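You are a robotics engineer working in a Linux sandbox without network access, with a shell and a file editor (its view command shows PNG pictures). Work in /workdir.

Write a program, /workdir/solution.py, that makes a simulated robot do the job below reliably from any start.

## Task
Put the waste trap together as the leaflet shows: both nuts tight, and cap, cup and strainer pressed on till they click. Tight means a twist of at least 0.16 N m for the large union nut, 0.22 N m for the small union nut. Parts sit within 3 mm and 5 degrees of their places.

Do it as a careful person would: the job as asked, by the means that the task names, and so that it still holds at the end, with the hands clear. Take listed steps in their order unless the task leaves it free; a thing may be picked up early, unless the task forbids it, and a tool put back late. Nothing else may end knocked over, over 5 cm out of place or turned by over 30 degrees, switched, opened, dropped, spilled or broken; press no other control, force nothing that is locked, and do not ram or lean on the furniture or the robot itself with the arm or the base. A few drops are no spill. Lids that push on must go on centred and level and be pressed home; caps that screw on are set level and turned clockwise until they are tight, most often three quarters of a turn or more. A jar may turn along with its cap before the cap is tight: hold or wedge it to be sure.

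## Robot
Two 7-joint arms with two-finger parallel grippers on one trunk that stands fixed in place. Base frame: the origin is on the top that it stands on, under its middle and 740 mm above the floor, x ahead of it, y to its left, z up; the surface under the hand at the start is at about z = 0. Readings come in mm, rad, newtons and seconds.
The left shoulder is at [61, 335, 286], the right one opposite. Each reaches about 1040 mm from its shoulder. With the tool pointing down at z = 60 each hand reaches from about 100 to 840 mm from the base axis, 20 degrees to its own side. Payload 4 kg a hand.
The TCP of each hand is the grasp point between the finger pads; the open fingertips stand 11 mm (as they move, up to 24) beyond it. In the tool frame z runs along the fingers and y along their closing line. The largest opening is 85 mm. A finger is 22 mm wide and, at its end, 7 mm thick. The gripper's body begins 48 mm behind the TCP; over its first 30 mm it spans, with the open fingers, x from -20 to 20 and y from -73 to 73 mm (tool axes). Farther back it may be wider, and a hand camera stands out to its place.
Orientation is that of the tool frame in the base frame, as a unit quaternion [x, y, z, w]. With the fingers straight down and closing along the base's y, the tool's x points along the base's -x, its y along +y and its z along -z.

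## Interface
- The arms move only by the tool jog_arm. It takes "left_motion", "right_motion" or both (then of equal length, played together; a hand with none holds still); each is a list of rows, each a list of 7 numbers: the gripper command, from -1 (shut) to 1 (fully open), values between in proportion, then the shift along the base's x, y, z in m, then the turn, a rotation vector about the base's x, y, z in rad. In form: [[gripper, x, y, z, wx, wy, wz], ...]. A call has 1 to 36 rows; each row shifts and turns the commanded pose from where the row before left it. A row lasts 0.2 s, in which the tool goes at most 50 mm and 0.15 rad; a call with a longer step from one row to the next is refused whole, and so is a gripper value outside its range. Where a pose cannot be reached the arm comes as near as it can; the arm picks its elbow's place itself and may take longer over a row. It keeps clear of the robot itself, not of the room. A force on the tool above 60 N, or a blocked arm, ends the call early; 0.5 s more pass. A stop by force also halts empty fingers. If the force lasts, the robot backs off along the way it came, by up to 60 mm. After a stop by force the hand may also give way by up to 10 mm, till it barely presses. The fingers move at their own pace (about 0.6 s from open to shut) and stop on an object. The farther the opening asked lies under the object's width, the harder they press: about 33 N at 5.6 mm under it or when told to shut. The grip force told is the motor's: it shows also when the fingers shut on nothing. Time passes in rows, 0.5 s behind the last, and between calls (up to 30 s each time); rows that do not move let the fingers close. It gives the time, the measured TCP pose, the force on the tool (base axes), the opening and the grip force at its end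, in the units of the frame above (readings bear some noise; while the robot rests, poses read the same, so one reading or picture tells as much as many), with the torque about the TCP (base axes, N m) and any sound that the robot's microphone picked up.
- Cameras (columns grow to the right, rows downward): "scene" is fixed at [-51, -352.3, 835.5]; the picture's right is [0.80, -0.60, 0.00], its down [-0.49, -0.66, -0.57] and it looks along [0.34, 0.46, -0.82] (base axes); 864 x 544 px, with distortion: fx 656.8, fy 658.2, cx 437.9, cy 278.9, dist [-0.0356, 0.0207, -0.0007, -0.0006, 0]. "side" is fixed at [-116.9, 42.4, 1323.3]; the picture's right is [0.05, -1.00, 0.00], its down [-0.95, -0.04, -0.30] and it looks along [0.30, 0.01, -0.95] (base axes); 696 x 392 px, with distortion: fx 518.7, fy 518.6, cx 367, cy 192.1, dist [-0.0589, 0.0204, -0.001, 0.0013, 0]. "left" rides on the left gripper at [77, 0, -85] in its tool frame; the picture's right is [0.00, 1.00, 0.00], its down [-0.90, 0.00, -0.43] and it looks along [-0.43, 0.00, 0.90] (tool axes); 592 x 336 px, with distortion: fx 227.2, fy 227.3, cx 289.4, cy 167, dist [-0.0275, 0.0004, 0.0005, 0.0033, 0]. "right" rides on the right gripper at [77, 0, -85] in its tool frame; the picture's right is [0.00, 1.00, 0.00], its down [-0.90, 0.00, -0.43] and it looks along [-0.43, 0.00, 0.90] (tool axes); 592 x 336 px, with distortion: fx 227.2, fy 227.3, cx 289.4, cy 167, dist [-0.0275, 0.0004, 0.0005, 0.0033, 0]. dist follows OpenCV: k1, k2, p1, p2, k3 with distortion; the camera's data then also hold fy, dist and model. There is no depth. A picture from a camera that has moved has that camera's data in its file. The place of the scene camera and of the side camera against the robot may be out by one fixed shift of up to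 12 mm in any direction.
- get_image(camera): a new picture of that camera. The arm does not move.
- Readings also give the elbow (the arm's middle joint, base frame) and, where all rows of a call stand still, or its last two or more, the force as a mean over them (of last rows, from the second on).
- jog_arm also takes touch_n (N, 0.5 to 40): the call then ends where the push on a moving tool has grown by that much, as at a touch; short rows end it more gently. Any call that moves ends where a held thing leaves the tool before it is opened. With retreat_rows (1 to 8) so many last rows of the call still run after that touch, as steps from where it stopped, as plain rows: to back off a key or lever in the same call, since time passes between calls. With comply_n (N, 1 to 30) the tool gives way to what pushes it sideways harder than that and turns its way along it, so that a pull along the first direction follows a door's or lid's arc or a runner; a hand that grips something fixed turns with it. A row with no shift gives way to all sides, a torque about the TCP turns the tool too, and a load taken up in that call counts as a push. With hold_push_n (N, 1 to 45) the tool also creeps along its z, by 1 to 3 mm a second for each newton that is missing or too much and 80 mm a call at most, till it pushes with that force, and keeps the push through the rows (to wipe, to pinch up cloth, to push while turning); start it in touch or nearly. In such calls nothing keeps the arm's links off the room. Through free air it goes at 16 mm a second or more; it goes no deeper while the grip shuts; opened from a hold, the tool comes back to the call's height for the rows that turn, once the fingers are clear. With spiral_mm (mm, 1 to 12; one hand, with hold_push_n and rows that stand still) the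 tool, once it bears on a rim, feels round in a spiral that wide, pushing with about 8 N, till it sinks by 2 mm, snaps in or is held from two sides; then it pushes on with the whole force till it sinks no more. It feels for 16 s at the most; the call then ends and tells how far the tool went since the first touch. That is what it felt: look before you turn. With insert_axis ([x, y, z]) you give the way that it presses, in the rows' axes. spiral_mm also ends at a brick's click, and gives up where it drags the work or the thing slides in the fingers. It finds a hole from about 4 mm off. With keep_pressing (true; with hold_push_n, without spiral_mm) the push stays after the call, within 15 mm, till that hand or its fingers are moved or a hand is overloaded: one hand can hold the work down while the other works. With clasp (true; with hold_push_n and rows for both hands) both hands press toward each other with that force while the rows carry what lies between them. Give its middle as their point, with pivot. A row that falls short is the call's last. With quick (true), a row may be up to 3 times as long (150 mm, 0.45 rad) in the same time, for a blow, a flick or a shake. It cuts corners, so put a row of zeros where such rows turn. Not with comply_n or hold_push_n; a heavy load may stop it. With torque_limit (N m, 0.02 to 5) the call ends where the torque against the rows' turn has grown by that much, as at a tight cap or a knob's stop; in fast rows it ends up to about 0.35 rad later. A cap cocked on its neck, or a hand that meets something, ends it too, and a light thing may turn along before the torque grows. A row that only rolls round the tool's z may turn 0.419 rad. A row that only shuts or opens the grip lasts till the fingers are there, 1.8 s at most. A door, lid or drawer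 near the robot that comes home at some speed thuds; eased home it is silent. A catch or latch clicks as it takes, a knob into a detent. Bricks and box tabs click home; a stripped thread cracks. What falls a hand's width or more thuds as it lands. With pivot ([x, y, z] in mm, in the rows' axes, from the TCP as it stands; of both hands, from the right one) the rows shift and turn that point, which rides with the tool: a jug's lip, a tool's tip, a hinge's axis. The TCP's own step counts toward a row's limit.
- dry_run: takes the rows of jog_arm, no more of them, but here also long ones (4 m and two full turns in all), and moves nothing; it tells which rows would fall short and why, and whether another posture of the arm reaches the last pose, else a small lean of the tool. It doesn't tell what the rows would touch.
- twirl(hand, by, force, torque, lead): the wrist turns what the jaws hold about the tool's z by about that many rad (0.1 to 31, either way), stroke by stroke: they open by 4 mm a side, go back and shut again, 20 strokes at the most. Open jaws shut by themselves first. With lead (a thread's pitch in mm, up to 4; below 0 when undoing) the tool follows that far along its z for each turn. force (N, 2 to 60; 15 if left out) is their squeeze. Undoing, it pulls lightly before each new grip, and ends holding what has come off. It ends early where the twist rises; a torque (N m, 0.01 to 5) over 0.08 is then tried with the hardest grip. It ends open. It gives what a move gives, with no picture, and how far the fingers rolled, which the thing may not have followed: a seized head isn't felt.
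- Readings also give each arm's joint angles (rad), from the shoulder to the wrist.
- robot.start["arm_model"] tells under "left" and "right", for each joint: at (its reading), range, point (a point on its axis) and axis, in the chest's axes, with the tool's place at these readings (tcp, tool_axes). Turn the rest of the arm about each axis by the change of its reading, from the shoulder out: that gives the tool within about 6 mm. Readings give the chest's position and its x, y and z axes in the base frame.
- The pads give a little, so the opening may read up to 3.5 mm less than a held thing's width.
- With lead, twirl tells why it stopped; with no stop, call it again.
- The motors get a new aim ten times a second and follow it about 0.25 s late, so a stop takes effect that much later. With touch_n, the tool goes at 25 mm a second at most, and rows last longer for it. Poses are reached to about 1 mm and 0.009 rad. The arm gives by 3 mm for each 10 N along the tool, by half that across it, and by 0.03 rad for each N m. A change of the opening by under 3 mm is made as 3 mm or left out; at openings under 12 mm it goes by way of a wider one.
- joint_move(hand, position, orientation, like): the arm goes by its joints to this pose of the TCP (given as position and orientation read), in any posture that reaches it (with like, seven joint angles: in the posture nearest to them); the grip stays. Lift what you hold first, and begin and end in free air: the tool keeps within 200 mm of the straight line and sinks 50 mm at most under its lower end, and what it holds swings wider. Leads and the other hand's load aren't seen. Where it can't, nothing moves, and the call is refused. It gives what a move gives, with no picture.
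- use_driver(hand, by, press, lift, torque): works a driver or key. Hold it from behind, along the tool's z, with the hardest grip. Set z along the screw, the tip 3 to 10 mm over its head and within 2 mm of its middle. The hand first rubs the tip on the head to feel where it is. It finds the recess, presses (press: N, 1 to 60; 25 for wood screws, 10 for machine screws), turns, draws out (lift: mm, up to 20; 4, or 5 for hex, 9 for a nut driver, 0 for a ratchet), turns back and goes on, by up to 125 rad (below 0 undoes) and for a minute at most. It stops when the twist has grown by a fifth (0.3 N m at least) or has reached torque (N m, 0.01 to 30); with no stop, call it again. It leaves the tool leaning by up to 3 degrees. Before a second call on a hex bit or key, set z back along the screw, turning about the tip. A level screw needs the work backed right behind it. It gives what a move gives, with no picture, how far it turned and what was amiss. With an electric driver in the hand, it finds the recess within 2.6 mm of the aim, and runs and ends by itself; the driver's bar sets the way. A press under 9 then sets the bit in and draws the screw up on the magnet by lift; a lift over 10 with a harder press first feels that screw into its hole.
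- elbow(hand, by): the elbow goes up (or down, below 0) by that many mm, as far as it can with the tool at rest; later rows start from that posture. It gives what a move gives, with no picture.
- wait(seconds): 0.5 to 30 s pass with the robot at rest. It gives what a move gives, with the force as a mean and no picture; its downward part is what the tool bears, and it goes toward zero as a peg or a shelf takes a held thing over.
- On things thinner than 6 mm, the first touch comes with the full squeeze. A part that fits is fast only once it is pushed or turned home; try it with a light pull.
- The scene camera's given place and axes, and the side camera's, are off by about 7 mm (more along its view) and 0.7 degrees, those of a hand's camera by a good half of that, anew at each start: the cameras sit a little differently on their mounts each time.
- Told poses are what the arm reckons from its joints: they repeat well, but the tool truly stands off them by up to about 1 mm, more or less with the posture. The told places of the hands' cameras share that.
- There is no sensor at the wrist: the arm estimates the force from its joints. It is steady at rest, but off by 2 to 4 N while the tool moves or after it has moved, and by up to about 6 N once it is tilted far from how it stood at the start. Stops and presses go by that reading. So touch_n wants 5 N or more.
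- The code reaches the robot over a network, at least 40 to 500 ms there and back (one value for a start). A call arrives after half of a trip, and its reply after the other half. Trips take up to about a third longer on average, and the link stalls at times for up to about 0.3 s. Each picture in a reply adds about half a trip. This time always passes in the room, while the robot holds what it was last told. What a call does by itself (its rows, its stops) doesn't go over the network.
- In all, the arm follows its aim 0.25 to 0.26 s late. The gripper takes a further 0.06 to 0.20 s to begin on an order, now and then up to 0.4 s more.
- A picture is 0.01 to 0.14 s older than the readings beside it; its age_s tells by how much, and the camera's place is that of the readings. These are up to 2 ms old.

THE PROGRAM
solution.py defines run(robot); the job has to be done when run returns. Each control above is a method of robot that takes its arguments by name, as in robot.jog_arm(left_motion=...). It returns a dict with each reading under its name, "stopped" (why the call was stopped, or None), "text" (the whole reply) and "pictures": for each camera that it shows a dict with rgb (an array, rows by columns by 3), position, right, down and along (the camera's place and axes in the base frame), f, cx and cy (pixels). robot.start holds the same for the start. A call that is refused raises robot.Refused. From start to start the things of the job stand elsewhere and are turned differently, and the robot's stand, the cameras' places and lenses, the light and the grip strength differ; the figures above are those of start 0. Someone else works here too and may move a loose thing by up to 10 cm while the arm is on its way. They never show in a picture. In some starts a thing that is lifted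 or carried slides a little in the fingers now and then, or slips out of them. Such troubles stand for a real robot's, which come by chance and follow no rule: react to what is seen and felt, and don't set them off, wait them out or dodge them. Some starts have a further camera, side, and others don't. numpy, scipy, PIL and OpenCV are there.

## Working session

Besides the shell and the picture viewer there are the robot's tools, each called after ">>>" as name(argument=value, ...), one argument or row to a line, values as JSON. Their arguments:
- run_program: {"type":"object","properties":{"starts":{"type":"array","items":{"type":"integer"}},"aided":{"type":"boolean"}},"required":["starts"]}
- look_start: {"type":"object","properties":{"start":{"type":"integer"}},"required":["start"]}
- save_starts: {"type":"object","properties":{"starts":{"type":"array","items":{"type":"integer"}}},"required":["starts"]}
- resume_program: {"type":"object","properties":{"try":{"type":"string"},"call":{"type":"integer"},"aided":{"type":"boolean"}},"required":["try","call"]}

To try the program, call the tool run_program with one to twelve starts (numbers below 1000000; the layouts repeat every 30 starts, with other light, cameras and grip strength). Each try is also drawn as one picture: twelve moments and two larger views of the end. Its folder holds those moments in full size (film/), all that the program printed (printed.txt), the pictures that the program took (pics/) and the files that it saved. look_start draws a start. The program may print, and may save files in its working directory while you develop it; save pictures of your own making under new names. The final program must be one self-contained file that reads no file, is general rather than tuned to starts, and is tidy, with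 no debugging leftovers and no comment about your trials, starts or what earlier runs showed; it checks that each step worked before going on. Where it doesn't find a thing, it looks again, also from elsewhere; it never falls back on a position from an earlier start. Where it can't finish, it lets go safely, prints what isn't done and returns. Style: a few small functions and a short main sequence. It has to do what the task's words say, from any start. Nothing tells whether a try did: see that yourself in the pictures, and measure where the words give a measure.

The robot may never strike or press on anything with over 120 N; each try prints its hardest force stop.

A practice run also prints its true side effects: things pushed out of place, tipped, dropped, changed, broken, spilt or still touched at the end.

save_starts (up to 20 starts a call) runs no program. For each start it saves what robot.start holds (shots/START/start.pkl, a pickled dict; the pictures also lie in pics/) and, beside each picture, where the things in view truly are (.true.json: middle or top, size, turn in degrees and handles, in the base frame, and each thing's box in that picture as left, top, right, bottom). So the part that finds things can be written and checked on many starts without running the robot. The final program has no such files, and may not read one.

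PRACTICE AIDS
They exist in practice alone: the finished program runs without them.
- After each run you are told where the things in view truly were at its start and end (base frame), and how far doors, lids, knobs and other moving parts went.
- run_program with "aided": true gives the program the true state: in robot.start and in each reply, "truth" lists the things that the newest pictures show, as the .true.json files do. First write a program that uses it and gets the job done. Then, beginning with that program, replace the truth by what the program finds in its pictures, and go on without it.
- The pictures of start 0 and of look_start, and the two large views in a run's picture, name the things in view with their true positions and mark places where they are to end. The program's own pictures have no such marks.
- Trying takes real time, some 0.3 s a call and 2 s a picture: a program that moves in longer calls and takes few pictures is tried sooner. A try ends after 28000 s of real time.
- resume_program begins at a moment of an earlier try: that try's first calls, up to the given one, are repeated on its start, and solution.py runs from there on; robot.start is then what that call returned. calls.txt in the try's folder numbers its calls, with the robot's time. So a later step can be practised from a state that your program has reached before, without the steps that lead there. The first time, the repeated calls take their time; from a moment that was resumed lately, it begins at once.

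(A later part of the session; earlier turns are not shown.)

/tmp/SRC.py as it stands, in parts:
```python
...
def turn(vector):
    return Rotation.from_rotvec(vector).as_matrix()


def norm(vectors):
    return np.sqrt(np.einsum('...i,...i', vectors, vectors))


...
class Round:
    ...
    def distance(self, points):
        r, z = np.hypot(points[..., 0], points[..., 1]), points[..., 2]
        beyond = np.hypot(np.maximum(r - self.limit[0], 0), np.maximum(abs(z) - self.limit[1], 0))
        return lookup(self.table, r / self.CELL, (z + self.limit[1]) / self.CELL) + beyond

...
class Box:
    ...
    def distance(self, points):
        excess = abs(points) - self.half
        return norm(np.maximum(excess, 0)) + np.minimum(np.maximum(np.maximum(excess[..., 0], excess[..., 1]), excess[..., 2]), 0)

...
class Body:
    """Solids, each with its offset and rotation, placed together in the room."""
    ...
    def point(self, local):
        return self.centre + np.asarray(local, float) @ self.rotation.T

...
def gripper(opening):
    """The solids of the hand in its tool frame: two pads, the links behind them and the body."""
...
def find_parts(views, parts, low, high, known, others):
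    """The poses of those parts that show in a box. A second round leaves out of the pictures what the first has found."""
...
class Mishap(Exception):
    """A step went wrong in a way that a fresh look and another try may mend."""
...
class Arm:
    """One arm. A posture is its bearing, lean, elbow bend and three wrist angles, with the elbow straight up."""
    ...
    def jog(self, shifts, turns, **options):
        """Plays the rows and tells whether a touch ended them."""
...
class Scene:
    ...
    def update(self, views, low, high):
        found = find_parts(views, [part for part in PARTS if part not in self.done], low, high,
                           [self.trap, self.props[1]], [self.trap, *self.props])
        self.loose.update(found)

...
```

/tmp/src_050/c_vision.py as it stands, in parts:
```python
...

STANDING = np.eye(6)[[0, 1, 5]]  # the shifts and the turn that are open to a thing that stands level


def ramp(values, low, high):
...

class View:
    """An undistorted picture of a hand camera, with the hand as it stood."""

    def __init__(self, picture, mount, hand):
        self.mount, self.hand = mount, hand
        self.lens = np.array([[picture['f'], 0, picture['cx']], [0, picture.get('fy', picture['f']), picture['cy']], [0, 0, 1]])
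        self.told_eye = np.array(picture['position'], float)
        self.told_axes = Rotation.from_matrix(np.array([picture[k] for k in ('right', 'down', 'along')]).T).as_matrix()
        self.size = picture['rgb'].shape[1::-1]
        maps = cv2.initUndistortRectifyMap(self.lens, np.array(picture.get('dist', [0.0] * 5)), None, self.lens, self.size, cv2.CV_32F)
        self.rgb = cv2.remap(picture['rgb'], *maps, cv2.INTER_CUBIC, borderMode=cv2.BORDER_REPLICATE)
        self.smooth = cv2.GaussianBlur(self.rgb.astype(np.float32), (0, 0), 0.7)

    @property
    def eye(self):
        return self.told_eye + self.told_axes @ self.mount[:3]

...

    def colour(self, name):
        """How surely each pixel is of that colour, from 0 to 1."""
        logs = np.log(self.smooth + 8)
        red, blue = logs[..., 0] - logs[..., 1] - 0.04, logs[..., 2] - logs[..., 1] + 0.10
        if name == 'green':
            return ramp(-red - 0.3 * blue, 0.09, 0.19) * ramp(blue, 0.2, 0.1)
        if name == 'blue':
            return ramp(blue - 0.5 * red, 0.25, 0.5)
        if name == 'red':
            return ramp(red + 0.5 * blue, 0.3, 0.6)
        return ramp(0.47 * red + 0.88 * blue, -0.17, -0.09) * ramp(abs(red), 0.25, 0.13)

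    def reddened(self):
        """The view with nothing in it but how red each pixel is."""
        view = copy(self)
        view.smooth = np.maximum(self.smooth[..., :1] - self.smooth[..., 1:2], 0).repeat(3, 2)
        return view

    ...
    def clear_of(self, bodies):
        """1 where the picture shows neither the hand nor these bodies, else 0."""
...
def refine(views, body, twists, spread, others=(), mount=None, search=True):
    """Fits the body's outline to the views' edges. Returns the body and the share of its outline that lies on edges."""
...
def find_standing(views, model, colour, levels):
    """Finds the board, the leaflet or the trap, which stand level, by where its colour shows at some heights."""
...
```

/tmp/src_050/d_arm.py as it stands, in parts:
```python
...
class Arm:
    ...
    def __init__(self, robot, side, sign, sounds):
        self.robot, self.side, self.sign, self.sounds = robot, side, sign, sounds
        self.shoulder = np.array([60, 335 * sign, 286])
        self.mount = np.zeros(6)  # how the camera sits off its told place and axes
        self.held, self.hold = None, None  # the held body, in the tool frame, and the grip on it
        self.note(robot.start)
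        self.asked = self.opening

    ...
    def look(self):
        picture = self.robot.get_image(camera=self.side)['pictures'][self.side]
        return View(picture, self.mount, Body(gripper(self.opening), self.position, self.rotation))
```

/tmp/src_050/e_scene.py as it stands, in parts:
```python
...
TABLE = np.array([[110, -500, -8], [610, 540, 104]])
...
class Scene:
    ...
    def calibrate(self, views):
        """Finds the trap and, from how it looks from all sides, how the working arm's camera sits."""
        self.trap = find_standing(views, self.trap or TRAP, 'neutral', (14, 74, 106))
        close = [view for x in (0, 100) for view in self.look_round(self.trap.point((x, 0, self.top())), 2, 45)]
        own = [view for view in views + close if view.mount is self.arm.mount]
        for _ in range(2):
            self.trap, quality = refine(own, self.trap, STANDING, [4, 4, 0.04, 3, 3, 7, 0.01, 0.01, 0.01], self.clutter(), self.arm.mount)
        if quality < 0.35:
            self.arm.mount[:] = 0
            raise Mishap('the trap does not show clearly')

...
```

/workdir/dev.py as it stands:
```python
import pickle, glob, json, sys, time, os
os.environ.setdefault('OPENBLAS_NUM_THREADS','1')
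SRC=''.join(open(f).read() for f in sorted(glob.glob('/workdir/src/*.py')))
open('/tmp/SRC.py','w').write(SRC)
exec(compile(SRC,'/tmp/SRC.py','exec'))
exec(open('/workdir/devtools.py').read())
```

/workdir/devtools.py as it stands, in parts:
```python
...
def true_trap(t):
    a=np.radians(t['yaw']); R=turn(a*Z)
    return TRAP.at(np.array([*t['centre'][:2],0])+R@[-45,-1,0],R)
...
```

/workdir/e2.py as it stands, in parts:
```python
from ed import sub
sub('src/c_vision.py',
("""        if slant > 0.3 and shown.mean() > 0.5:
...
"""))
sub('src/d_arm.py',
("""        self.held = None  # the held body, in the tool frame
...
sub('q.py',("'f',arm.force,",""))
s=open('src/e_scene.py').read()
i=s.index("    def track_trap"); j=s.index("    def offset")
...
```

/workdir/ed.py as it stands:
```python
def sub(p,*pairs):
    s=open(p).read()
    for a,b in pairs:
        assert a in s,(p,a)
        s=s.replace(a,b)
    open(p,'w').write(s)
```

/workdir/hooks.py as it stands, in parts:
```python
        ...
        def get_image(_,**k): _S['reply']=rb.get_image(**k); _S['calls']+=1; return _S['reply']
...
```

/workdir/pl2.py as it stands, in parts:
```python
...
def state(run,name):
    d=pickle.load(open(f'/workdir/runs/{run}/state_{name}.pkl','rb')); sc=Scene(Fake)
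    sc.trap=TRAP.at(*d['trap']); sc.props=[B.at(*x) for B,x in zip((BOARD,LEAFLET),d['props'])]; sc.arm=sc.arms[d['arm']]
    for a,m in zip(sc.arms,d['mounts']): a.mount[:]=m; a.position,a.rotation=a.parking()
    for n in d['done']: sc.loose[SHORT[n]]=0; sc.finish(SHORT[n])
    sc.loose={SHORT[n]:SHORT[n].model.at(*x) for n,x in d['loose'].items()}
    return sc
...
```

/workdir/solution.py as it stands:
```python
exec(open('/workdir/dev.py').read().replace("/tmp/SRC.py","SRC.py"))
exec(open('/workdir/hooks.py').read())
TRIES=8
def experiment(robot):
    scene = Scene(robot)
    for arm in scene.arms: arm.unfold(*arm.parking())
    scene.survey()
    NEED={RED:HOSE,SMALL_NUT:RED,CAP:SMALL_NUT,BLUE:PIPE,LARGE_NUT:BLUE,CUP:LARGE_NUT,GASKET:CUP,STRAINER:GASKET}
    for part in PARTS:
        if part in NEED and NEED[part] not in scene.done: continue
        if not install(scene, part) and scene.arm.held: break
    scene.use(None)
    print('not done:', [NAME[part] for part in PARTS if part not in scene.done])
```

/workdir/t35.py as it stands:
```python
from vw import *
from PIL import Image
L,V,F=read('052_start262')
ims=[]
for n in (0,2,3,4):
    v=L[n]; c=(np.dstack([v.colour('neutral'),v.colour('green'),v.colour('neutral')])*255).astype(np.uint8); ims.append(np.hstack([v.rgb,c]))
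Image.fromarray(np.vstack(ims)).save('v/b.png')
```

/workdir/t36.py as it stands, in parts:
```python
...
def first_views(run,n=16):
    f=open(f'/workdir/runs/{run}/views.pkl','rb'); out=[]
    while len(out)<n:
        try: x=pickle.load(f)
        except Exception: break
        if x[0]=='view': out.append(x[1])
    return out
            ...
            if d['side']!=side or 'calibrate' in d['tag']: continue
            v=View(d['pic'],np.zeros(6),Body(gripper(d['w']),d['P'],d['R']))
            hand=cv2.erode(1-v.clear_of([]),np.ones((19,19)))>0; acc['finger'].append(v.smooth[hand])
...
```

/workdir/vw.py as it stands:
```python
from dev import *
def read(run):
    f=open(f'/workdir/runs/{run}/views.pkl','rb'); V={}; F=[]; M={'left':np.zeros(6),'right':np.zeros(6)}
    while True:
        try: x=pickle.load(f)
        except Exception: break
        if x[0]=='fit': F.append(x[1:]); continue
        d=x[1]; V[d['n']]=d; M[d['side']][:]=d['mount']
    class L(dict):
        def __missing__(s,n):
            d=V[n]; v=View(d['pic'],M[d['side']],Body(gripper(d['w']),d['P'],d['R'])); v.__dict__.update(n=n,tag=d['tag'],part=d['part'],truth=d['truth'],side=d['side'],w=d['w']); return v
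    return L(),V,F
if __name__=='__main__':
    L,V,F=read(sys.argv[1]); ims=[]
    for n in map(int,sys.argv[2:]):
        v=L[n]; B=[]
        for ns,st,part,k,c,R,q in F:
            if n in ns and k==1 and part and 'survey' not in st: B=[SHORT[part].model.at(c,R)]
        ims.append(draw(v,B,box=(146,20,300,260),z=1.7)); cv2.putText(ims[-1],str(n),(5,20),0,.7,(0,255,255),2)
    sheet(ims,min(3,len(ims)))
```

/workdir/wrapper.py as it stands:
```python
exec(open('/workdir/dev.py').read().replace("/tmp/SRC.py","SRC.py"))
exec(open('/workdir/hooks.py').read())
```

```bash
cd /workdir; python - <<'E'
from ed import sub
sub('src/c_vision.py',
('''STANDING = np.eye(6)[[0, 1, 5]]  # the shifts and the turn that are open to a thing that stands level
''','''STANDING = np.eye(6)[[0, 1, 5]]  # the shifts and the turn that are open to a thing that stands level
FINGER_TINT = np.array([0.10, 0, -0.17])  # the tint of the fingers to a camera with no colour cast
'''),
('''class View:
    """An undistorted picture of a hand camera, with the hand as it stood."""

    def __init__(self, picture, mount, hand):
        self.mount, self.hand = mount, hand
''','''def tint(colours):
    """The logarithms of red, green and blue over green."""
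    logs = np.log(colours + 8)
    return logs - logs[..., 1:2]


class View:
    """An undistorted picture of a hand camera, with the hand as it stood. All views of a camera share its mount and its casts."""

    def __init__(self, picture, mount, casts, hand):
        self.mount, self.casts, self.hand = mount, casts, hand
'''),
('''        self.smooth = cv2.GaussianBlur(self.rgb.astype(np.float32), (0, 0), 0.7)
''','''        self.smooth = cv2.GaussianBlur(self.rgb.astype(np.float32), (0, 0), 0.7)
        fingers = cv2.dilate(self.clear_of([]), np.ones((19, 19))) == 0
        casts.append(np.median(tint(self.smooth[fingers]), 0) - FINGER_TINT)
'''),
('''    def colour(self, name):
        """How surely each pixel is of that colour, from 0 to 1."""
        logs = np.log(self.smooth + 8)
        red, blue = logs[..., 0] - logs[..., 1] - 0.04, logs[..., 2] - logs[..., 1] + 0.10
''','''    def balanced(self):
        """The picture without the colour cast that the fingers show. Overexposed spots stay white."""
        gains = np.exp(-0.9 * np.median(self.casts, 0)).astype(np.float32)
        return np.minimum(self.smooth * gains, 255 * gains.min())

    def colour(self, name):
        """How surely each pixel is of that colour, from 0 to 1."""
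        red, _, blue = np.moveaxis(tint(self.balanced()) - np.float32([0.04, 0, -0.10]), 2, 0)
'''),
('''        view = copy(self)
        view.smooth = np.maximum(self.smooth[..., :1] - self.smooth[..., 1:2], 0).repeat(3, 2)
''','''        view, colours = copy(self), self.balanced()
        view.smooth = np.maximum(colours[..., :1] - colours[..., 1:2], 0).repeat(3, 2)
'''))
sub('src/d_arm.py',
('''        self.held, self.hold = None, None''','''        self.casts = []  # the colour cast of each of its pictures
        self.held, self.hold = None, None'''),
('View(picture, self.mount, Body','View(picture, self.mount, self.casts, Body'))
sub('vw.py',("M={'left':np.zeros(6),'right':np.zeros(6)}","M={'left':np.zeros(6),'right':np.zeros(6)}; C={'left':[],'right':[]}"),("M[d['side']],Body","M[d['side']],C[d['side']],Body"))
sub('t36.py',("np.zeros(6),Body","np.zeros(6),[],Body"))
sub('t35.py',("ims=[]\n","ims=[]; [L[n] for n in range(6)]\n"))
E
python t35.py
cat > t39.py <<'E'
from t36 import *
runs=sorted(os.path.basename(r) for r in glob.glob('runs/049*')+glob.glob('runs/05[02]*') if os.path.exists(r+'/views.pkl'))
for run in runs[int(sys.argv[1])::2]:
    D=first_views(run,6); C=[]; m=np.zeros(6)
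    if len(D)<6 or D[0]['tag'][-1:]!=['survey']: continue
    views=[View(d['pic'],m,C,Body(gripper(d['w']),d['P'],d['R'])) for d in D]
    T={}
    for d in D: T.update(d['truth'])
    t=find_standing(views,TRAP,'neutral',(14,74,106)); r,q=refine(views,t,STANDING,[4,4,0.04])
    true=true_trap(T['bottle trap']) if 'bottle trap' in T else t
    false=[refine(views,TRAP.at((x,y,0),turn(a*Z)),STANDING,[4,4,0.04])[1] for x,y,a in [(540,0,1.57),(540,80,-1.57),(*true.centre[:2],np.radians(yawof(true))+3.14),(true.centre[0],true.centre[1]+100,np.radians(yawof(true)))]]
    print(run,np.median(C,0),'err',(t.centre-true.centre)[:2],round(yawof(t)-yawof(true),1),'q %.2f'%q,'false',np.array(false),flush=True)
E
python t39.py 0 > /tmp/o0 & python t39.py 1 > /tmp/o1; wait; cat /tmp/o0 /tmp/o1
```

```text
049_start153 [0.03 0.   0.  ] err [-3.89 -0.37] -0.8 q 0.21 false [0.13 0.15 0.17 0.1 ]
049_start157 [0.03 0.   0.02] err [ 0.32 -2.53] 1.7 q 0.29 false [0.16 0.14 0.17 0.12]
049_start161 [-0.05  0.    0.05] err [2.23 0.71] 0.1 q 0.30 false [0.16 0.15 0.19 0.12]
049_start182 [-0.01  0.   -0.01] err [-2.25  1.98] -1.9 q 0.29 false [0.2  0.17 0.24 0.09]
049_start185 [ 0.01  0.   -0.01] err [0.81 1.  ] 0.8 q 0.25 false [0.17 0.13 0.19 0.13]
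049_start191 [-0.07  0.    0.08] err [1.41 3.68] -1.9 q 0.23 false [0.19 0.14 0.16 0.11]
050_start212 [ 0.    0.   -0.01] err [2.22 0.28] 0.6 q 0.40 false [0.21 0.18 0.3  0.1 ]
050_start215 [-0.    0.    0.03] err [0.12 3.61] -1.7 q 0.26 false [0.19 0.14 0.2  0.13]
050_start219 [ 0.01  0.   -0.03] err [2.5  6.03] -3.3 q 0.25 false [0.21 0.19 0.19 0.13]
050_start223 [ 0.01  0.   -0.07] err [-2.07 -5.82] 3.2 q 0.27 false [0.17 0.14 0.23 0.11]
050_start233 [-0.01  0.    0.06] err [ 2.72 -3.29] 0.0 q 0.27 false [0.19 0.17 0.2  0.16]
050_start237 [-0.03  0.    0.03] err [-2.68 -2.5 ] -1.2 q 0.34 false [0.17 0.15 0.23 0.12]
052_start240 [-0.02  0.    0.03] err [ 0.41 -1.94] -0.6 q 0.35 false [0.21 0.17 0.25 0.16]
052_start244 [-0.06  0.    0.08] err [-5.63 -1.98] 1.8 q 0.35 false [0.14 0.14 0.22 0.1 ]
052_start248 [-0.01  0.   -0.02] err [ 0.48 -2.2 ] -0.7 q 0.35 false [0.22 0.17 0.22 0.12]
052_start252 [-0.06  0.    0.05] err [ 0.36 -1.87] -2.5 q 0.36 false [0.16 0.15 0.25 0.12]
052_start257 [ 0.01  0.   -0.09] err [-1.98 -2.33] 0.9 q 0.30 false [0.17 0.16 0.21 0.13]
052_start262 [-0.28  0.    0.18] err [0.11 0.39] 2.1 q 0.23 false [0.13 0.12 0.15 0.12]
049_start155 [-0.08  0.    0.07] err [2.84 4.  ] 0.2 q 0.23 false [0.21 0.18 0.2  0.15]
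049_start159 [-0.02  0.    0.05] err [-0.35  0.74] 1.1 q 0.33 false [0.22 0.19 0.25 0.11]
049_start163 [-0.07  0.    0.05] err [-0.19 -1.22] 0.6 q 0.24 false [0.17 0.14 0.17 0.11]
049_start183 [-0.02  0.   -0.01] err [ 0.81 -0.18] 0.0 q 0.29 false [0.2  0.19 0.21 0.15]
049_start187 [-0.07  0.    0.03] err [0.78 2.76] -1.5 q 0.21 false [0.17 0.16 0.14 0.1 ]
049_start193 [0.   0.   0.02] err [-0.92 -2.76] 0.6 q 0.32 false [0.16 0.15 0.24 0.11]
050_start213 [ 0.    0.   -0.02] err [-4.43  5.54] 0.4 q 0.31 false [0.2  0.2  0.21 0.13]
050_start217 [ 0.03  0.   -0.01] err [3.2  2.28] -0.9 q 0.18 false [0.15 0.14 0.14 0.1 ]
050_start221 [0.02 0.   0.  ] err [1.05 0.81] -1.3 q 0.25 false [0.18 0.18 0.18 0.13]
050_start230 [ 0.03  0.   -0.07] err [-3.69 -1.29] 0.5 q 0.28 false [0.18 0.15 0.21 0.13]
050_start235 [ 0.01  0.   -0.  ] err [1.36 1.26] -0.2 q 0.29 false [0.14 0.12 0.21 0.14]
050_start239 [-0.02  0.    0.01] err [1.18 2.93] 1.3 q 0.33 false [0.21 0.18 0.22 0.15]
052_start241 [ 0.01  0.   -0.  ] err [-3.45 -1.74] 2.2 q 0.34 false [0.2  0.18 0.25 0.18]
052_start246 [-0.04  0.    0.07] err [ 0.75 -4.87] -1.7 q 0.35 false [0.2  0.17 0.24 0.16]
052_start250 [ 0.02  0.   -0.01] err [ 0.09 -1.86] -0.4 q 0.32 false [0.2  0.17 0.23 0.11]
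052_start255 [-0.01  0.    0.01] err [0.46 2.11] -0.3 q 0.46 false [0.16 0.16 0.35 0.12]
052_start258 [0.02 0.   0.01] err [ 2.01 -2.4 ] -1.6 q 0.26 false [0.18 0.21 0.2  0.14]
052_start268 [-0.08  0.    0.12] err [1.59 0.81] -0.7 q 0.22 false [0.16 0.14 0.19 0.1 ]
```

View /workdir/v/b.png

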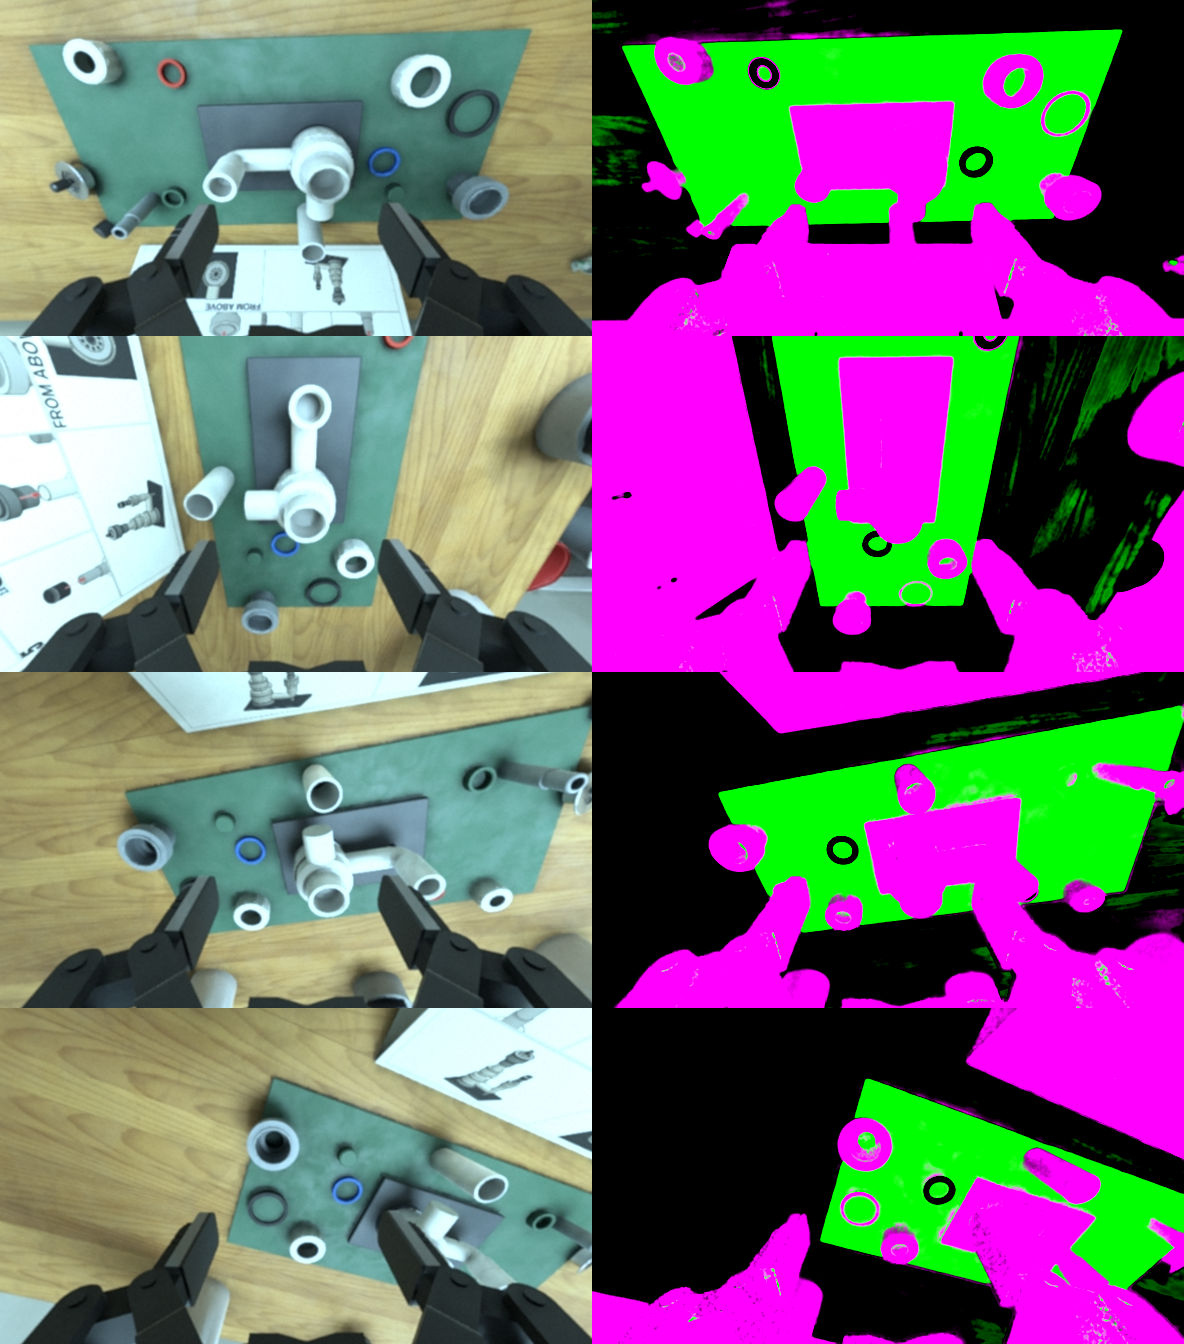

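```bash
cd /workdir; python - <<'E'
from ed import sub
sub('src/e_scene.py',
('''        close = [view for x in (0, 100)''','''        if find_standing(views, BOARD, 'green', (7,)).distance(self.trap.point([(45, 0, 4)]))[0] > 20:
            raise Mishap('the trap does not show on the board')
        close = [view for x in (0, 100)'''))
E
cat pl2.py | head -20
cat > t40.py <<'E'
from vw import *
from pl2 import state
runs=sorted(os.path.basename(r) for r in glob.glob('runs/049*')+glob.glob('runs/05[02]*') if os.path.exists(r+'/state_hose.pkl'))
for run in runs[int(sys.argv[1])::2]:
    L,V,F=read(run); sc=state(run,'hose'); ns=[]
    for n in V:
        if V[n]['tag'][:1]!=['survey']: break
        ns.append(n)
    allv={n:L[n] for n in ns}
    views=[allv[n] for n in ns if 'calibrate' not in V[n]['tag']]
    T={}
    for n in ns: T.update(V[n]['truth'])
    first=views[:6]
    d=find_standing(first,BOARD,'green',(7,)); dd=d.distance(sc.trap.point([(45,0,4)]))[0]
    b=find_standing(views,BOARD,'green',(7,)); le=find_standing(views,LEAFLET,'neutral',(2,))
    found=find_parts(views,PARTS,*TABLE,[sc.trap,sc.props[1]],[sc.trap,*sc.props])
    def errs(found):
        out=[]
        for p in PARTS:
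            if p.name not in T: continue
            if p not in found: out.append(NAME[p]+':miss'); continue
            e=norm(found[p].centre-np.array(T[p.name]['centre']))
            if e>3: out.append(f'{NAME[p]}:{e:.0f}')
        return out
    print(run,'onboard %.0f'%dd,'board',norm(d.centre-sc.props[0].centre).round(),norm(b.centre-sc.props[0].centre).round(),'leaf',norm(le.centre-sc.props[1].centre).round(),'old',errs(sc.loose),'new',errs(found),flush=True)
E
python t40.py 0 > /tmp/o0 2>&1 & python t40.py 1 > /tmp/o1 2>&1; wait; cat /tmp/o0 /tmp/o1
```

```text
from dev import *
class Fake:
    start=pickle.load(open('/workdir/shots/0/start.pkl','rb'))
def state(run,name):
    d=pickle.load(open(f'/workdir/runs/{run}/state_{name}.pkl','rb')); sc=Scene(Fake)
    sc.trap=TRAP.at(*d['trap']); sc.props=[B.at(*x) for B,x in zip((BOARD,LEAFLET),d['props'])]; sc.arm=sc.arms[d['arm']]
    for a,m in zip(sc.arms,d['mounts']): a.mount[:]=m; a.position,a.rotation=a.parking()
    for n in d['done']: sc.loose[SHORT[n]]=0; sc.finish(SHORT[n])
    sc.loose={SHORT[n]:SHORT[n].model.at(*x) for n,x in d['loose'].items()}
    return sc
if __name__=='__main__':
    sc=state('043_start63','red'); body=sc.loose[RED]
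    P,R,O,C=grasp_poses(RED,body)
    for i in range(4):
        hand=np.vstack([swept(P[i],R[i],O[i]),P[i]+hand_points(round(RED.grip.width+4))@R[i].T])
        print(np.degrees(angle_between(R[i][:,2],-Z)),O[i],gaps(hand,[body]),gaps(hand,sc.obstacles(RED)).min(), gaps(swept(P[i],R[i],O[i]),[body]))
    t=time.time(); print(plan_grasp(sc,RED)); print(time.time()-t)
    t=time.time(); plan_grasp(sc,CUP); print(time.time()-t)
049_start153 onboard -4 board 2.0 3.0 leaf 9.0 old [] new []
049_start157 onboard -4 board 3.0 1.0 leaf 4.0 old [] new ['gasket:3']
049_start161 onboard -4 board 2.0 5.0 leaf 4.0 old [] new ['red:6', 'blue:4', 'lnut:3', 'gasket:4', 'strainer:3']
049_start182 onboard -4 board 3.0 6.0 leaf 3.0 old [] new []
049_start185 onboard -4 board 4.0 6.0 leaf 4.0 old [] new []
049_start191 onboard -4 board 3.0 5.0 leaf 2.0 old [] new ['hose:5', 'pipe:miss', 'blue:8', 'lnut:miss', 'cup:miss', 'gasket:206']
050_start212 onboard -4 board 6.0 3.0 leaf 1.0 old [] new []
050_start215 onboard -4 board 1.0 5.0 leaf 3.0 old [] new []
050_start219 onboard -4 board 4.0 4.0 leaf 6.0 old ['cup:3'] new ['cup:3']
050_start223 onboard -4 board 2.0 4.0 leaf 4.0 old [] new []
050_start233 onboard -4 board 5.0 2.0 leaf 6.0 old [] new []
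050_start237 onboard -4 board 5.0 0.0 leaf 1.0 old [] new []
052_start240 onboard -4 board 5.0 4.0 leaf 5.0 old [] new []
052_start244 onboard -4 board 12.0 6.0 leaf 4.0 old [] new []
052_start248 onboard -4 board 5.0 3.0 leaf 5.0 old [] new []
052_start252 onboard -4 board 6.0 3.0 leaf 4.0 old [] new []
052_start257 onboard -4 board 5.0 4.0 leaf 9.0 old [] new []
052_start268 onboard -4 board 5.0 2.0 leaf 4.0 old ['cup:3'] new ['cup:3']
049_start155 onboard -4 board 6.0 5.0 leaf 10.0 old [] new []
049_start159 onboard -4 board 6.0 7.0 leaf 5.0 old [] new []
049_start163 onboard -4 board 3.0 4.0 leaf 5.0 old [] new []
049_start183 onboard -4 board 5.0 2.0 leaf 4.0 old [] new []
049_start187 onboard -4 board 6.0 1.0 leaf 4.0 old [] new []
049_start193 onboard -4 board 4.0 0.0 leaf 2.0 old [] new []
050_start213 onboard -4 board 5.0 7.0 leaf 3.0 old [] new []
050_start217 onboard -4 board 4.0 2.0 leaf 7.0 old [] new []
050_start221 onboard -4 board 2.0 1.0 leaf 7.0 old [] new []
050_start230 onboard -4 board 7.0 3.0 leaf 1.0 old [] new ['hose:3', 'pipe:4']
050_start235 onboard -4 board 4.0 6.0 leaf 3.0 old [] new []
050_start239 onboard -4 board 6.0 7.0 leaf 2.0 old [] new []
052_start241 onboard -4 board 9.0 9.0 leaf 7.0 old [] new []
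052_start246 onboard -4 board 6.0 3.0 leaf 2.0 old [] new []
052_start250 onboard -4 board 3.0 4.0 leaf 6.0 old [] new []
052_start255 onboard -4 board 6.0 1.0 leaf 4.0 old [] new []
052_start258 onboard -4 board 2.0 7.0 leaf 3.0 old [] new []
```

```bash
cd /workdir; python - <<'E'
from vw import *
from pl2 import state
for run in '049_start191','049_start161','050_start230':
    L,V,F=read(run); sc=state(run,'hose')
    print(run,[a.mount for a in sc.arms],L[0].mount,L[12].mount,[ (n,V[n]['side'][0],V[n]['tag'][-1:]) for n in range(22)])
    ns=[]
    for n in V:
        if V[n]['tag'][:1]!=['survey']: break
        ns.append(n)
    allv={n:L[n] for n in ns}
    for v in allv.values(): v.mount=sc.arms[v.side=='right'].mount
    views=[allv[n] for n in ns if 'calibrate' not in V[n]['tag']]
    T={}
    for n in ns: T.update(V[n]['truth'])
    found=find_parts(views,PARTS,*TABLE,[sc.trap,sc.props[1]],[sc.trap,*sc.props])
    print({NAME[p]:round(norm(b.centre-np.array(T[p.name]['centre'])),1) for p,b in found.items()})
E
```

```text
Traceback (most recent call last):
  File "<stdin>", line 5, in <module>
KeyError: 20
```

```bash
cd /workdir; python - <<'E'
from vw import *
from pl2 import state
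for run in '049_start191','049_start161','050_start230':
    L,V,F=read(run); sc=state(run,'hose')
    print(run,[a.mount for a in sc.arms],L[0].mount,L[12].mount,len(V))
    ns=[]
    for n in V:
        if V[n]['tag'][:1]!=['survey']: break
        ns.append(n)
    allv={n:L[n] for n in ns}
    for v in allv.values(): v.mount=sc.arms[v.side=='right'].mount
    views=[allv[n] for n in ns if 'calibrate' not in V[n]['tag']]
    T={}
    for n in ns: T.update(V[n]['truth'])
    found=find_parts(views,PARTS,*TABLE,[sc.trap,sc.props[1]],[sc.trap,*sc.props])
    print({NAME[p]:round(norm(b.centre-np.array(T[p.name]['centre'])),1) for p,b in found.items()})
E
```

```text
049_start191 [array([ 5.52,  2.49, -6.81, -0.  , -0.  , -0.  ]), array([-0.5 , -1.1 ,  5.12, -0.  ,  0.  , -0.  ])] [0. 0. 0. 0. 0. 0.] [0. 0. 0. 0. 0. 0.] 20
{'blue': 1.7, 'red': 1.5, 'pipe': 1.6, 'lnut': 1.9, 'gasket': 1.7, 'strainer': 1.0, 'cap': 0.5, 'cup': 1.5, 'snut': 1.9, 'hose': 1.5}
049_start161 [array([ 0.47,  5.17,  3.42,  0.01,  0.  , -0.  ]), array([ 2.78, -0.21, -2.3 , -0.  , -0.  ,  0.  ])] [0. 0. 0. 0. 0. 0.] [0. 0. 0. 0. 0. 0.] 20
{'blue': 1.6, 'lnut': 1.7, 'red': 1.3, 'strainer': 0.8, 'cap': 0.0, 'pipe': 2.2, 'gasket': 1.1, 'cup': 1.8, 'snut': 0.4, 'hose': 1.4}
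050_start230 [array([ 1.86, -0.96,  3.15, -0.  , -0.  , -0.  ]), array([ 0.17,  2.76, -6.31,  0.  ,  0.01, -0.  ])] [0. 0. 0. 0. 0. 0.] [ 0.17  2.76 -6.31  0.    0.01 -0.  ] 93
{'blue': 1.6, 'strainer': 1.3, 'lnut': 2.2, 'cap': 2.2, 'snut': 2.2, 'pipe': 1.9, 'gasket': 2.4, 'red': 1.6, 'cup': 1.5, 'hose': 1.7}
```

```bash
cd /workdir; cat lgp; ./lgp 052_start241 cup 80 170 | tail -52; for r in runs/05[02]*; do [ -f $r/log.txt ] && awk '/> press cup/{f=1} f&&/ \. [lr] /{n++; if(n>=3&&n<=7) print FILENAME, $0} /< press/{if(f){f=0;n=0;exit}}' $r/log.txt | cut -c1-190 | grep -i -E 'push|snap|heard' | head -2; done
```

```text
#!/bin/bash
# lgp RUN PART [lines] [width]
awk -v p="> install $2 " 'index($0,"> install ")&&f{exit} index($0,p){f=1} f' runs/$1/log.txt | sed "s/('trap', array(\(.*\)), \(.*\))/T\1 \2/; s/  */ /g; s/the force on the tool changed by as much as was asked/TOUCH/; s/the commanded pose is now the measured one/SYNC/; s/; the commanded pose now lies on the row's line, as far along as the tool got//; s/ q3 [-0-9.]* q7 [-0-9.]*//; s/stopped in row/row/; s/ (left hand)//; s/ (right hand)//" | cut -c1-${4:-170} | head -${3:-1000}
 670.9 refine v[72, 73, 74] solids 1 <[359.3 325.8 33. ] t0.4> d[-0. -0.1 1. ] rot[ 0.4 0. -0. ] q 0.56 
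 670.9 < agreement 0.56
 674.6 . l [359.3 325.7 58.6] f [ 0.4 -0.6 2. ] mz 0.15 w 74.4 0.0 
 676.2 . l [359.2 325.7 58.8] f [ 0.4 -0.7 2.2] mz 0.14 w 57.4 37.2 
 678.0 . l [359.1 325.9 84.7] f [ 1.2 0.7 -0.2] mz -0.14 w 57.4 37.5 
 678.0 > put_on cup [call 249]
 678.0 > line_up cup [ 1. -0.3 0. -0.3 -1. 0. 0. 0. -1. ] [call 249]
 681.7 . l [217.6 54.6 245.1] f [0.5 0.9 1.1] mz -0.07 w 57.4 38.1 
 681.7 view 75 ([220.0, 54.0, 219.0], 0) T[251.3, 78.6, 0. ] -84.0
 681.7 refine v[75] solids 1 <[217.3 53.3 219. ] t1.4> d[-0.3 -1.3 0.7] rot[ 0.3 1.2 -0. ] q 0.48 
 681.7 refine v[75] solids 1 <[217.5 53.2 219.2] t1.2> d[-0.1 -1.4 0.9] rot[ 0.3 1.1 -0. ] q 0.48 
 681.7 > track_trap [call 251]
 681.7 refine v[75] solids 14 <[250.1 77.7 0. ] t0.0> d[0.3 0.3 0. ] rot[0. 0. 0.2] q 0.57 
 681.7 > track_top pipe [call 251]
 681.7 refine v[75] solids 1 <[249.6 78.1 130.5] t0.0> d[-0.4 0.4 0. ] rot[0. 0. 0.] q 0.73 
 683.9 . l [250.8 79.7 245. ] f [-0.9 -0.8 0.9] mz 0.04 w 57.4 37.6 
 683.9 > lower cup [call 252]
 686.6 . l [250.2 79.2 207.4] f [-0.3 0.3 1.7] mz 0.1 w 57.4 38.0 ["row 9: TOUCH"]
 687.6 . l [250.3 79.3 207.4] f [0.1 0.6 0.9] mz 0.11 w 68.5 0.1 
 689.6 . l [249.8 79.6 237.3] f [ 0.4 -0.6 -0.8] mz -0.11 w 68.5 0.1 
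 689.6 < put_on True
 689.6 > press cup [call 255]
 689.6 < offset (0.38, 2.29, 0.02)
 690.9 . l [250.2 78.2 255.2] f [0.7 0.8 0. ] mz -0.1 w 32.5 0.1 
 693.1 . l [250.5 77.9 227.7] f [ 0.5 -0.3 3.5] mz 0.07 w 32.5 0.3 ["row 6: TOUCH"]
 693.9 . l [250. 77.9 227.6] f [ 0.7 -1.2 5.2] mz 0.04 w 32.5 0.3 
 697.0 . l [249.5 73.7 209.9] f [-0.9 -9.3 9.4] mz 0.15 w 36.3 5.7 ['heard: snap']
 698.3 . l [250.2 83.1 250.8] f [ 0.1 -0.4 -0.7] mz -0.15 w 31.9 0.4 
 699.3 . l [248.9 77.4 254.4] f [0.2 0.4 0.2] mz -0.17 w 31.9 0.1 
 699.3 < press True
 699.3 > inspect cup [call 261]
 701.0 . l [189.8 79.1 238.7] f [ 0.2 -0.3 2.1] mz 0.1 w 85.2 0.0 
 701.0 view 76 ([257.0, 96.0, 179.0], 0) T[256.3, 95.6, 0. ] -84.0
 704.8 . l [249.8 42.3 239.5] f [-0.2 0. 1.2] mz 0.13 w 85.2 0.0 
 704.8 view 77 ([257.0, 96.0, 179.0], 0) T[256.3, 95.6, 0. ] -84.0
 708.5 . l [214. 79. 238.9] f [ 1.4 -0.7 0.9] mz -0.07 w 85.2 0.1 
 708.5 view 78 ([257.0, 96.0, 179.0], 0) T[256.3, 95.6, 0. ] -84.0
 708.5 > track_trap [call 267]
 708.5 refine v[76, 77, 78] solids 14 <[255.1 83.7 0. ] t0.0> d[5.5 5.6 0. ] rot[ 0. 0. -0.8] q 0.24 
 708.5 refine v[76, 77, 78] solids 14 <[253.8 83.9 0. ] t0.0> d[4.2 5.8 0. ] rot[ 0. 0. -3.] q 0.19 
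 708.5 refine v[76, 77, 78] solids 14 <[255.4 83.4 0. ] t0.0> d[5.8 5.3 0. ] rot[0. 0. 4.5] q 0.23 
 708.5 refine v[76, 77, 78] solids 14 <[255. 83.9 0. ] t0.0> d[5.4 5.8 0. ] rot[ 0. 0. -6.4] q 0.24 
 708.5 refine v[76, 77, 78] solids 14 <[254.4 83.5 0. ] t0.0> d[4.7 5.4 0. ] rot[ 0. 0. -1.9] q 0.19 
 708.5 refine v[76, 77, 78] solids 14 <[264. 84.5 0. ] t0.0> d[-5.6 6.2 0. ] rot[0. 0. 5.6] q 0.20 
 708.5 refine v[76, 77, 78] solids 14 <[255.3 83.8 0. ] t0.0> d[-4.3 5.1 0. ] rot[0. 0. 4.8] q 0.24 
 708.5 refine v[76, 77, 78] solids 14 <[244.4 83.6 0. ] t0.0> d[4.7 7. 0. ] rot[ 0. 0. -0.1] q 0.19 
 708.5 refine v[76, 77, 78] solids 14 <[234.7 79.9 0. ] t0.0> d[4.7 5.8 0. ] rot[ 0. 0. -0.4] q 0.19 
 708.5 refine v[76, 77, 78] solids 14 <[254.8 94. 0. ] t0.0> d[-0.4 10.3 0. ] rot[0. 0. 0.3] q 0.49 
 708.5 refine v[76, 77, 78] solids 1 <[255.1 94.1 179.9] t0.8> d[0.3 0.1 0.9] rot[ 0.5 -0.7 0. ] q 0.52 
 708.5 < offset (0.27, 0.94, 0.01)
 708.5 < seated True
 708.5 < install True
runs/050_start212/log.txt  855.5     . l [288.3  71.1 225.4] f [-4.   2.5 34.5] mz -0.06 w 33.1 5.2 q3 -0.1 q7 -1.1 ['heard: snap']
runs/050_start213/log.txt  734.3     . l [264.1 115.4 225. ] f [-6.   4.4 34.8] mz 0.19 w 34.0 9.0 q3 -0.1 q7 -1.3 ['heard: snap']
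runs/050_start215/log.txt  921.6     . l [245.9 117.8 225.8] f [-2.6  2.9 33.4] mz 0.12 w 34.6 6.4 q3 -0.4 q7 -0.6 ['heard: snap']
runs/050_start217/log.txt  789.9     . l [345.8  74.  225.7] f [-3.7  4.1 32.7] mz -0.08 w 33.6 5.0 q3 -0.2 q7 -0.8 ['heard: snap']
runs/050_start219/log.txt  770.8     . l [228.3  98.7 226.1] f [-5.7  6.4 32.7] mz 0.01 w 33.9 8.5 q3 -0.8 q7 1.6 ['heard: snap']
runs/050_start221/log.txt  760.1     . l [358.5  82.1 226.2] f [-2.   2.9 33.5] mz 0.01 w 33.9 6.6 q3 0.1 q7 -1.4 ['heard: snap']
runs/050_start223/log.txt  769.7     . r [242.7 125.5 226. ] f [-2.  -5.4 33. ] mz 0.09 w 33.7 5.4 q3 -0.6 q7 1.1 ['heard: snap']
runs/050_start230/log.txt  675.1     . r [341.4  74.9 226. ] f [-5.1 -7.9 34.7] mz 0.04 w 33.1 7.9 q3 -0.3 q7 1.2 ['heard: snap']
runs/050_start233/log.txt  806.2     . l [294.1 121.5 225.6] f [-5.6  2.5 32.5] mz 0.1 w 34.0 5.7 q3 0.4 q7 -0.7 ['heard: snap']
runs/050_start235/log.txt  747.8     . l [296.9  32.4 225.8] f [-6.8  7.3 34.7] mz 0.22 w 33.8 8.3 q3 -0.6 q7 1.2 ['heard: snap']
runs/050_start237/log.txt  795.3     . l [403.2   0.6 225.7] f [-7.6  6.5 34.1] mz -0.01 w 33.6 5.6 q3 0.3 q7 -0.4 ['heard: snap']
runs/050_start239/log.txt  745.8     . l [345.8  76.3 226. ] f [-6.   4.6 33.3] mz -0.06 w 34.0 5.9 q3 -0.1 q7 -1.0 ['heard: snap']
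runs/052_start240/log.txt  798.2     . l [280.7  -0.5 226. ] f [-4.9  8.3 33.1] mz 0.14 w 34.3 6.1 q3 -0.5 q7 0.4 ['heard: snap']
runs/052_start241/log.txt  697.0     . l [249.5  73.7 209.9] f [-0.9 -9.3  9.4] mz 0.15 w 36.3 5.7 q3 0.2 q7 -0.6 ['heard: snap']
runs/052_start244/log.txt  750.2     . l [208.1 -26.4 226.2] f [-3.   7.8 36.7] mz 0.03 w 33.6 9.4 q3 -0.1 q7 -1.2 ['heard: snap']
runs/052_start246/log.txt  888.6     . l [410.2 101.6 225.7] f [-8.2  7.2 33.9] mz 0.21 w 33.7 5.5 q3 -0.5 q7 -0.3 ['heard: snap']
runs/052_start248/log.txt  745.1     . l [344.9  68.9 225.9] f [-4.5  2.6 34.6] mz -0.03 w 34.7 7.1 q3 0.0 q7 1.6 ['heard: snap']
runs/052_start252/log.txt  674.5     . l [207.4  14.6 226.1] f [-4.9  2.9 33.6] mz 0.16 w 33.9 5.7 q3 0.2 q7 -1.1 ['heard: snap']
runs/052_start255/log.txt  781.9     . l [223.  -60.7 226. ] f [-4.3  6.3 33.2] mz 0.02 w 33.6 7.0 q3 -0.2 q7 -1.5 ['heard: snap']
runs/052_start257/log.txt  797.8     . r [340.2 -20.9 226.4] f [-4.5 -4.2 34.9] mz -0.05 w 34.0 6.0 q3 0.0 q7 -1.1 ['heard: snap']
runs/052_start258/log.txt  692.9     . l [348.9 174.7 209.5] f [5.4 0.  9.4] mz 0.07 w 35.1 0.1 q3 -1.1 q7 0.7 ['heard: snap']
runs/052_start268/log.txt  873.8     . l [338.5  99.8 225.8] f [-4.   3.3 33. ] mz 0.0 w 33.6 7.1 q3 -0.3 q7 -1.6 ['heard: snap']
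```

```bash
cd /workdir; ./lgp 052_start258 cup 200 150 | grep -A22 '> press' | head -26; grep -n -E '^ *(25[3-9]|260)\b' runs/052_start241/calls.txt | cut -c1-250; grep -h -A6 '> press cap' runs/052*/log.txt | grep -i heard | cut -c1-120; grep -h -A6 '> press strainer' runs/052*/log.txt | grep -i heard | cut -c1-120
```

```text
 685.4 > press cup [call 238]
 685.4 < offset (0.30, 1.49, 0.02)
 686.8 . l [345.7 175.1 254.2] f [-2.7 -1.8 0.1] mz 0.1 w 32.1 0.1 
 689.0 . l [346.3 174.6 227.6] f [-1.6 -0.9 1.6] mz -0.02 w 32.3 0.7 ["row 6: TOUCH"]
 690.0 . l [346.1 174.7 227.5] f [-0.8 -2.1 5.8] mz -0.01 w 32.3 0.2 
 692.9 . l [348.9 174.7 209.5] f [5.4 0. 9.4] mz 0.07 w 35.1 0.1 ['heard: snap']
 694.2 . l [341.8 174.4 249.9] f [-2.6 -1.1 1.9] mz 0.0 w 30.8 0.0 
 695.2 . l [346.2 174.5 253.7] f [-1.8 -1.4 1.1] mz -0.04 w 30.8 0.1 
 695.2 < press True
 695.2 > inspect cup [call 244]
 696.8 . l [345.5 234.4 238.8] f [-2.3 -2.3 1.6] mz 0.02 w 85.3 0.0 
 696.8 view 73 ([345.0, 175.0, 179.0], 0) T[345., 175., 0.] -90.0
 702.3 . l [362.8 203.9 239. ] f [-1.3 -1. 1.4] mz 0.09 w 85.3 0.0 
 702.3 view 74 ([345.0, 175.0, 179.0], 0) T[345., 175., 0.] -90.0
 708.6 . l [329. 144. 239.6] f [-2. -0.1 0.3] mz -0.03 w 85.3 0.2 
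 708.6 view 75 ([345.0, 175.0, 179.0], 0) T[345., 175., 0.] -90.0
 708.6 > track_trap [call 250]
 708.6 refine v[73, 74, 75] solids 14 <[345.6 173.9 0. ] t0.0> d[-0.1 -0.3 0. ] rot[0. 0. 0.] q 0.54 
 708.6 refine v[73, 74, 75] solids 1 <[345.6 173.8 179.6] t0.5> d[ 0. -0.1 0.6] rot[ 0. -0.5 0. ] q 0.52 
 708.6 < offset (0.12, 0.63, 0.01)
 708.6 < seated True
 708.6 < install True
253:253 686.6 s jog_arm
254:254 687.6 s jog_arm
255:255 689.6 s jog_arm
256:256 690.9 s jog_arm
257:257 693.1 s jog_arm
258:258 693.9 s jog_arm
259:259 697.0 s jog_arm
260:260 698.3 s jog_arm
 738.6     . l [273.3  99.8 192.5] f [-6.5  8.4 33.6] mz 0.07 w 0.0 16.8 q3 0.2 q7 -0.5 ['heard: snap']
 644.3     . l [260.4 -22.  192.5] f [-2.5  5.6 34.2] mz 0.03 w 0.0 27.7 q3 0.1 q7 -1.3 ['heard: snap']
 699.2     . l [ 241.6 -120.4  192.7] f [-4.3 10.5 33.7] mz -0.04 w 0.0 21.0 q3 -0.4 q7 0.2 ['heard: snap']
 670.0     . l [244.7  81.8 192.2] f [-6.5  2.  32.6] mz -0.05 w 0.0 19.8 q3 0.2 q7 -1.1 ['heard: snap']
1134.3     . l [385.6 -25.1 192.1] f [-5.5  8.6 33.8] mz 0.06 w 0.0 26.9 q3 0.3 q7 -0.9 ['heard: snap']
 620.6     . l [305.5  -6.6 192.7] f [-4.3  9.  35.4] mz 0.19 w 0.0 20.8 q3 -0.0 q7 -0.9 ['heard: snap']
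 727.7     . l [288.2  15.2 192.6] f [-3.3  7.3 32.4] mz -0.18 w 0.0 21.1 q3 -0.6 q7 0.1 ['heard: snap']
 635.0     . l [345.9  73.4 192.5] f [-7.6  3.6 33. ] mz -0.09 w 0.0 20.8 q3 -0.7 q7 -0.2 ['heard: snap']
 927.6     . r [281.    0.8 251.2] f [-5.4 -4.  33.9] mz 0.04 w 0.0 17.0 q3 0.4 q7 -0.8 ['heard: snap']
 831.8     . r [256.7  94.5 251. ] f [-2.9 -6.2 34.6] mz -0.06 w 0.0 28.0 q3 0.4 q7 -1.0 ['heard: snap']
 876.1     . r [206.3 -26.9 251.7] f [-2.5 -5.8 34.3] mz -0.23 w 0.0 21.2 q3 -0.8 q7 0.3 ['heard: snap']
1015.6     . r [408.2 104.  250.3] f [-5.7 -6.8 33.7] mz -0.14 w 0.0 19.0 q3 0.2 q7 -1.1 ['heard: snap']
 866.3     . r [344.1  69.5 251. ] f [-4.6 -8.1 33.3] mz -0.03 w 0.0 18.8 q3 0.1 q7 -0.9 ['heard: snap']
 800.0     . r [206.8  14.7 251.3] f [ -4.9 -10.9  35.5] mz 0.22 w 0.0 21.0 q3 -0.4 q7 0.3 ['heard: snap']
 967.5     . r [221.4 -59.6 251.3] f [-6.5 -2.1 33.4] mz 0.17 w 0.0 20.7 q3 1.7 q7 -0.2 ['heard: snap']
 917.8     . r [340.  -20.5 251.9] f [-4.4 -7.7 35.3] mz 0.01 w 0.0 24.8 q3 0.3 q7 0.1 ['heard: snap']
 829.9     . r [346.3 174.7 251.2] f [-2.4 -9.3 34.6] mz 0.08 w 0.0 20.8 q3 -0.6 q7 1.3 ['heard: snap']
1014.8     . r [337.  101.3 251.4] f [-4.5 -5.9 33. ] mz 0.2 w 0.0 33.7 q3 0.1 q7 -1.0 ['heard: snap']
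```

```bash
cd /workdir; cp wrapper.py solution.py; cat >> solution.py <<'E'
def experiment(robot):
    arm=Arm(robot,'left',1,[])
    arm.asked=32
    arm.jog([0*Z]*10,[0*Z]*10,hold_push_n=34)
    from PIL import Image
    for cam in ('left','scene'):
        r=robot.get_image(camera=cam); Image.fromarray(r['pictures'][cam]['rgb']).save(f'my_{cam}.png')
        print([(t['name'],t['centre'],t['tilt']) for t in r['truth'] if t['name'] in('bottle trap','waste cup')])
    print(arm.position,arm.opening)
E
```

```text
(no output)
```

>>> resume_program(
  try="052_start241",
  call=258,
  aided=true,
)

```text
start 241: the program ran to its end; ended at 697 s after 3 calls; force stops 0; side effects: trap waste is still touched; picture: runs/057_start241/film.png
truly, at the start (base frame, mm): bottle trap middle [257.0, 34.0, 61.0], turned -84.0 degrees; tail pipe middle [398.0, 129.0, 51.0], turned 76.0 degrees; hose tail middle [428.0, -139.0, 47.0], turned -144.0 degrees; large sealing ring middle [313.0, 218.0, 13.0], turned -87.0 degrees; small sealing ring middle [295.0, -229.0, 10.0], turned 3.0 degrees; sink gasket middle [275.0, 291.0, 19.0], turned -87.0 degrees; large union nut middle [238.0, 215.0, 22.0], turned -87.0 degrees; small union nut middle [210.0, -152.0, 22.0], turned 69.0 degrees; blanking cap middle [331.0, -118.0, 17.0], turned 62.0 degrees; waste cup middle [361.0, 328.0, 32.0], turned 105.0 degrees; sink strainer middle [472.0, -221.0, 23.0], turned 0.0 degrees; waste trap leaflet middle [615.0, 30.0, 133.0], turned -90.0 degrees; green work board middle [326.0, 59.0, 12.0], turned -87.0 degrees
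truly, at the end (base frame, mm): bottle trap middle [258.0, 34.0, 61.0], turned -84.0 degrees; tail pipe middle [252.0, 79.0, 131.0], turned 90.0 degrees; hose tail middle [262.0, -20.0, 127.0], turned -112.0 degrees; large sealing ring middle [252.0, 80.0, 118.0], turned -88.0 degrees; small sealing ring middle [262.0, -20.0, 117.0], turned -47.0 degrees; sink gasket middle [275.0, 291.0, 19.0], turned -87.0 degrees; large union nut middle [252.0, 79.0, 113.0], turned -84.0 degrees; small union nut middle [262.0, -21.0, 112.0], turned 71.0 degrees; blanking cap middle [262.0, -21.0, 160.0], turned 62.0 degrees; waste cup middle [252.0, 79.0, 179.0], turned 62.0 degrees; sink strainer middle [472.0, -221.0, 23.0], turned 0.0 degrees; green work board middle [326.0, 59.0, 12.0], turned -87.0 degrees; waste trap leaflet middle [615.0, 30.0, 133.0], turned -90.0 degrees
[('bottle trap', [258.0, 34.0, 61.0], 0), ('waste cup', [252.0, 79.0, 179.0], 0)]
[('bottle trap', [258.0, 34.0, 61.0], 0), ('waste cup', [252.0, 79.0, 179.0], 0)]
[250.1  77.6 226.4] 33.2
sim 696.5 real 16 cpu 4 views 0
```

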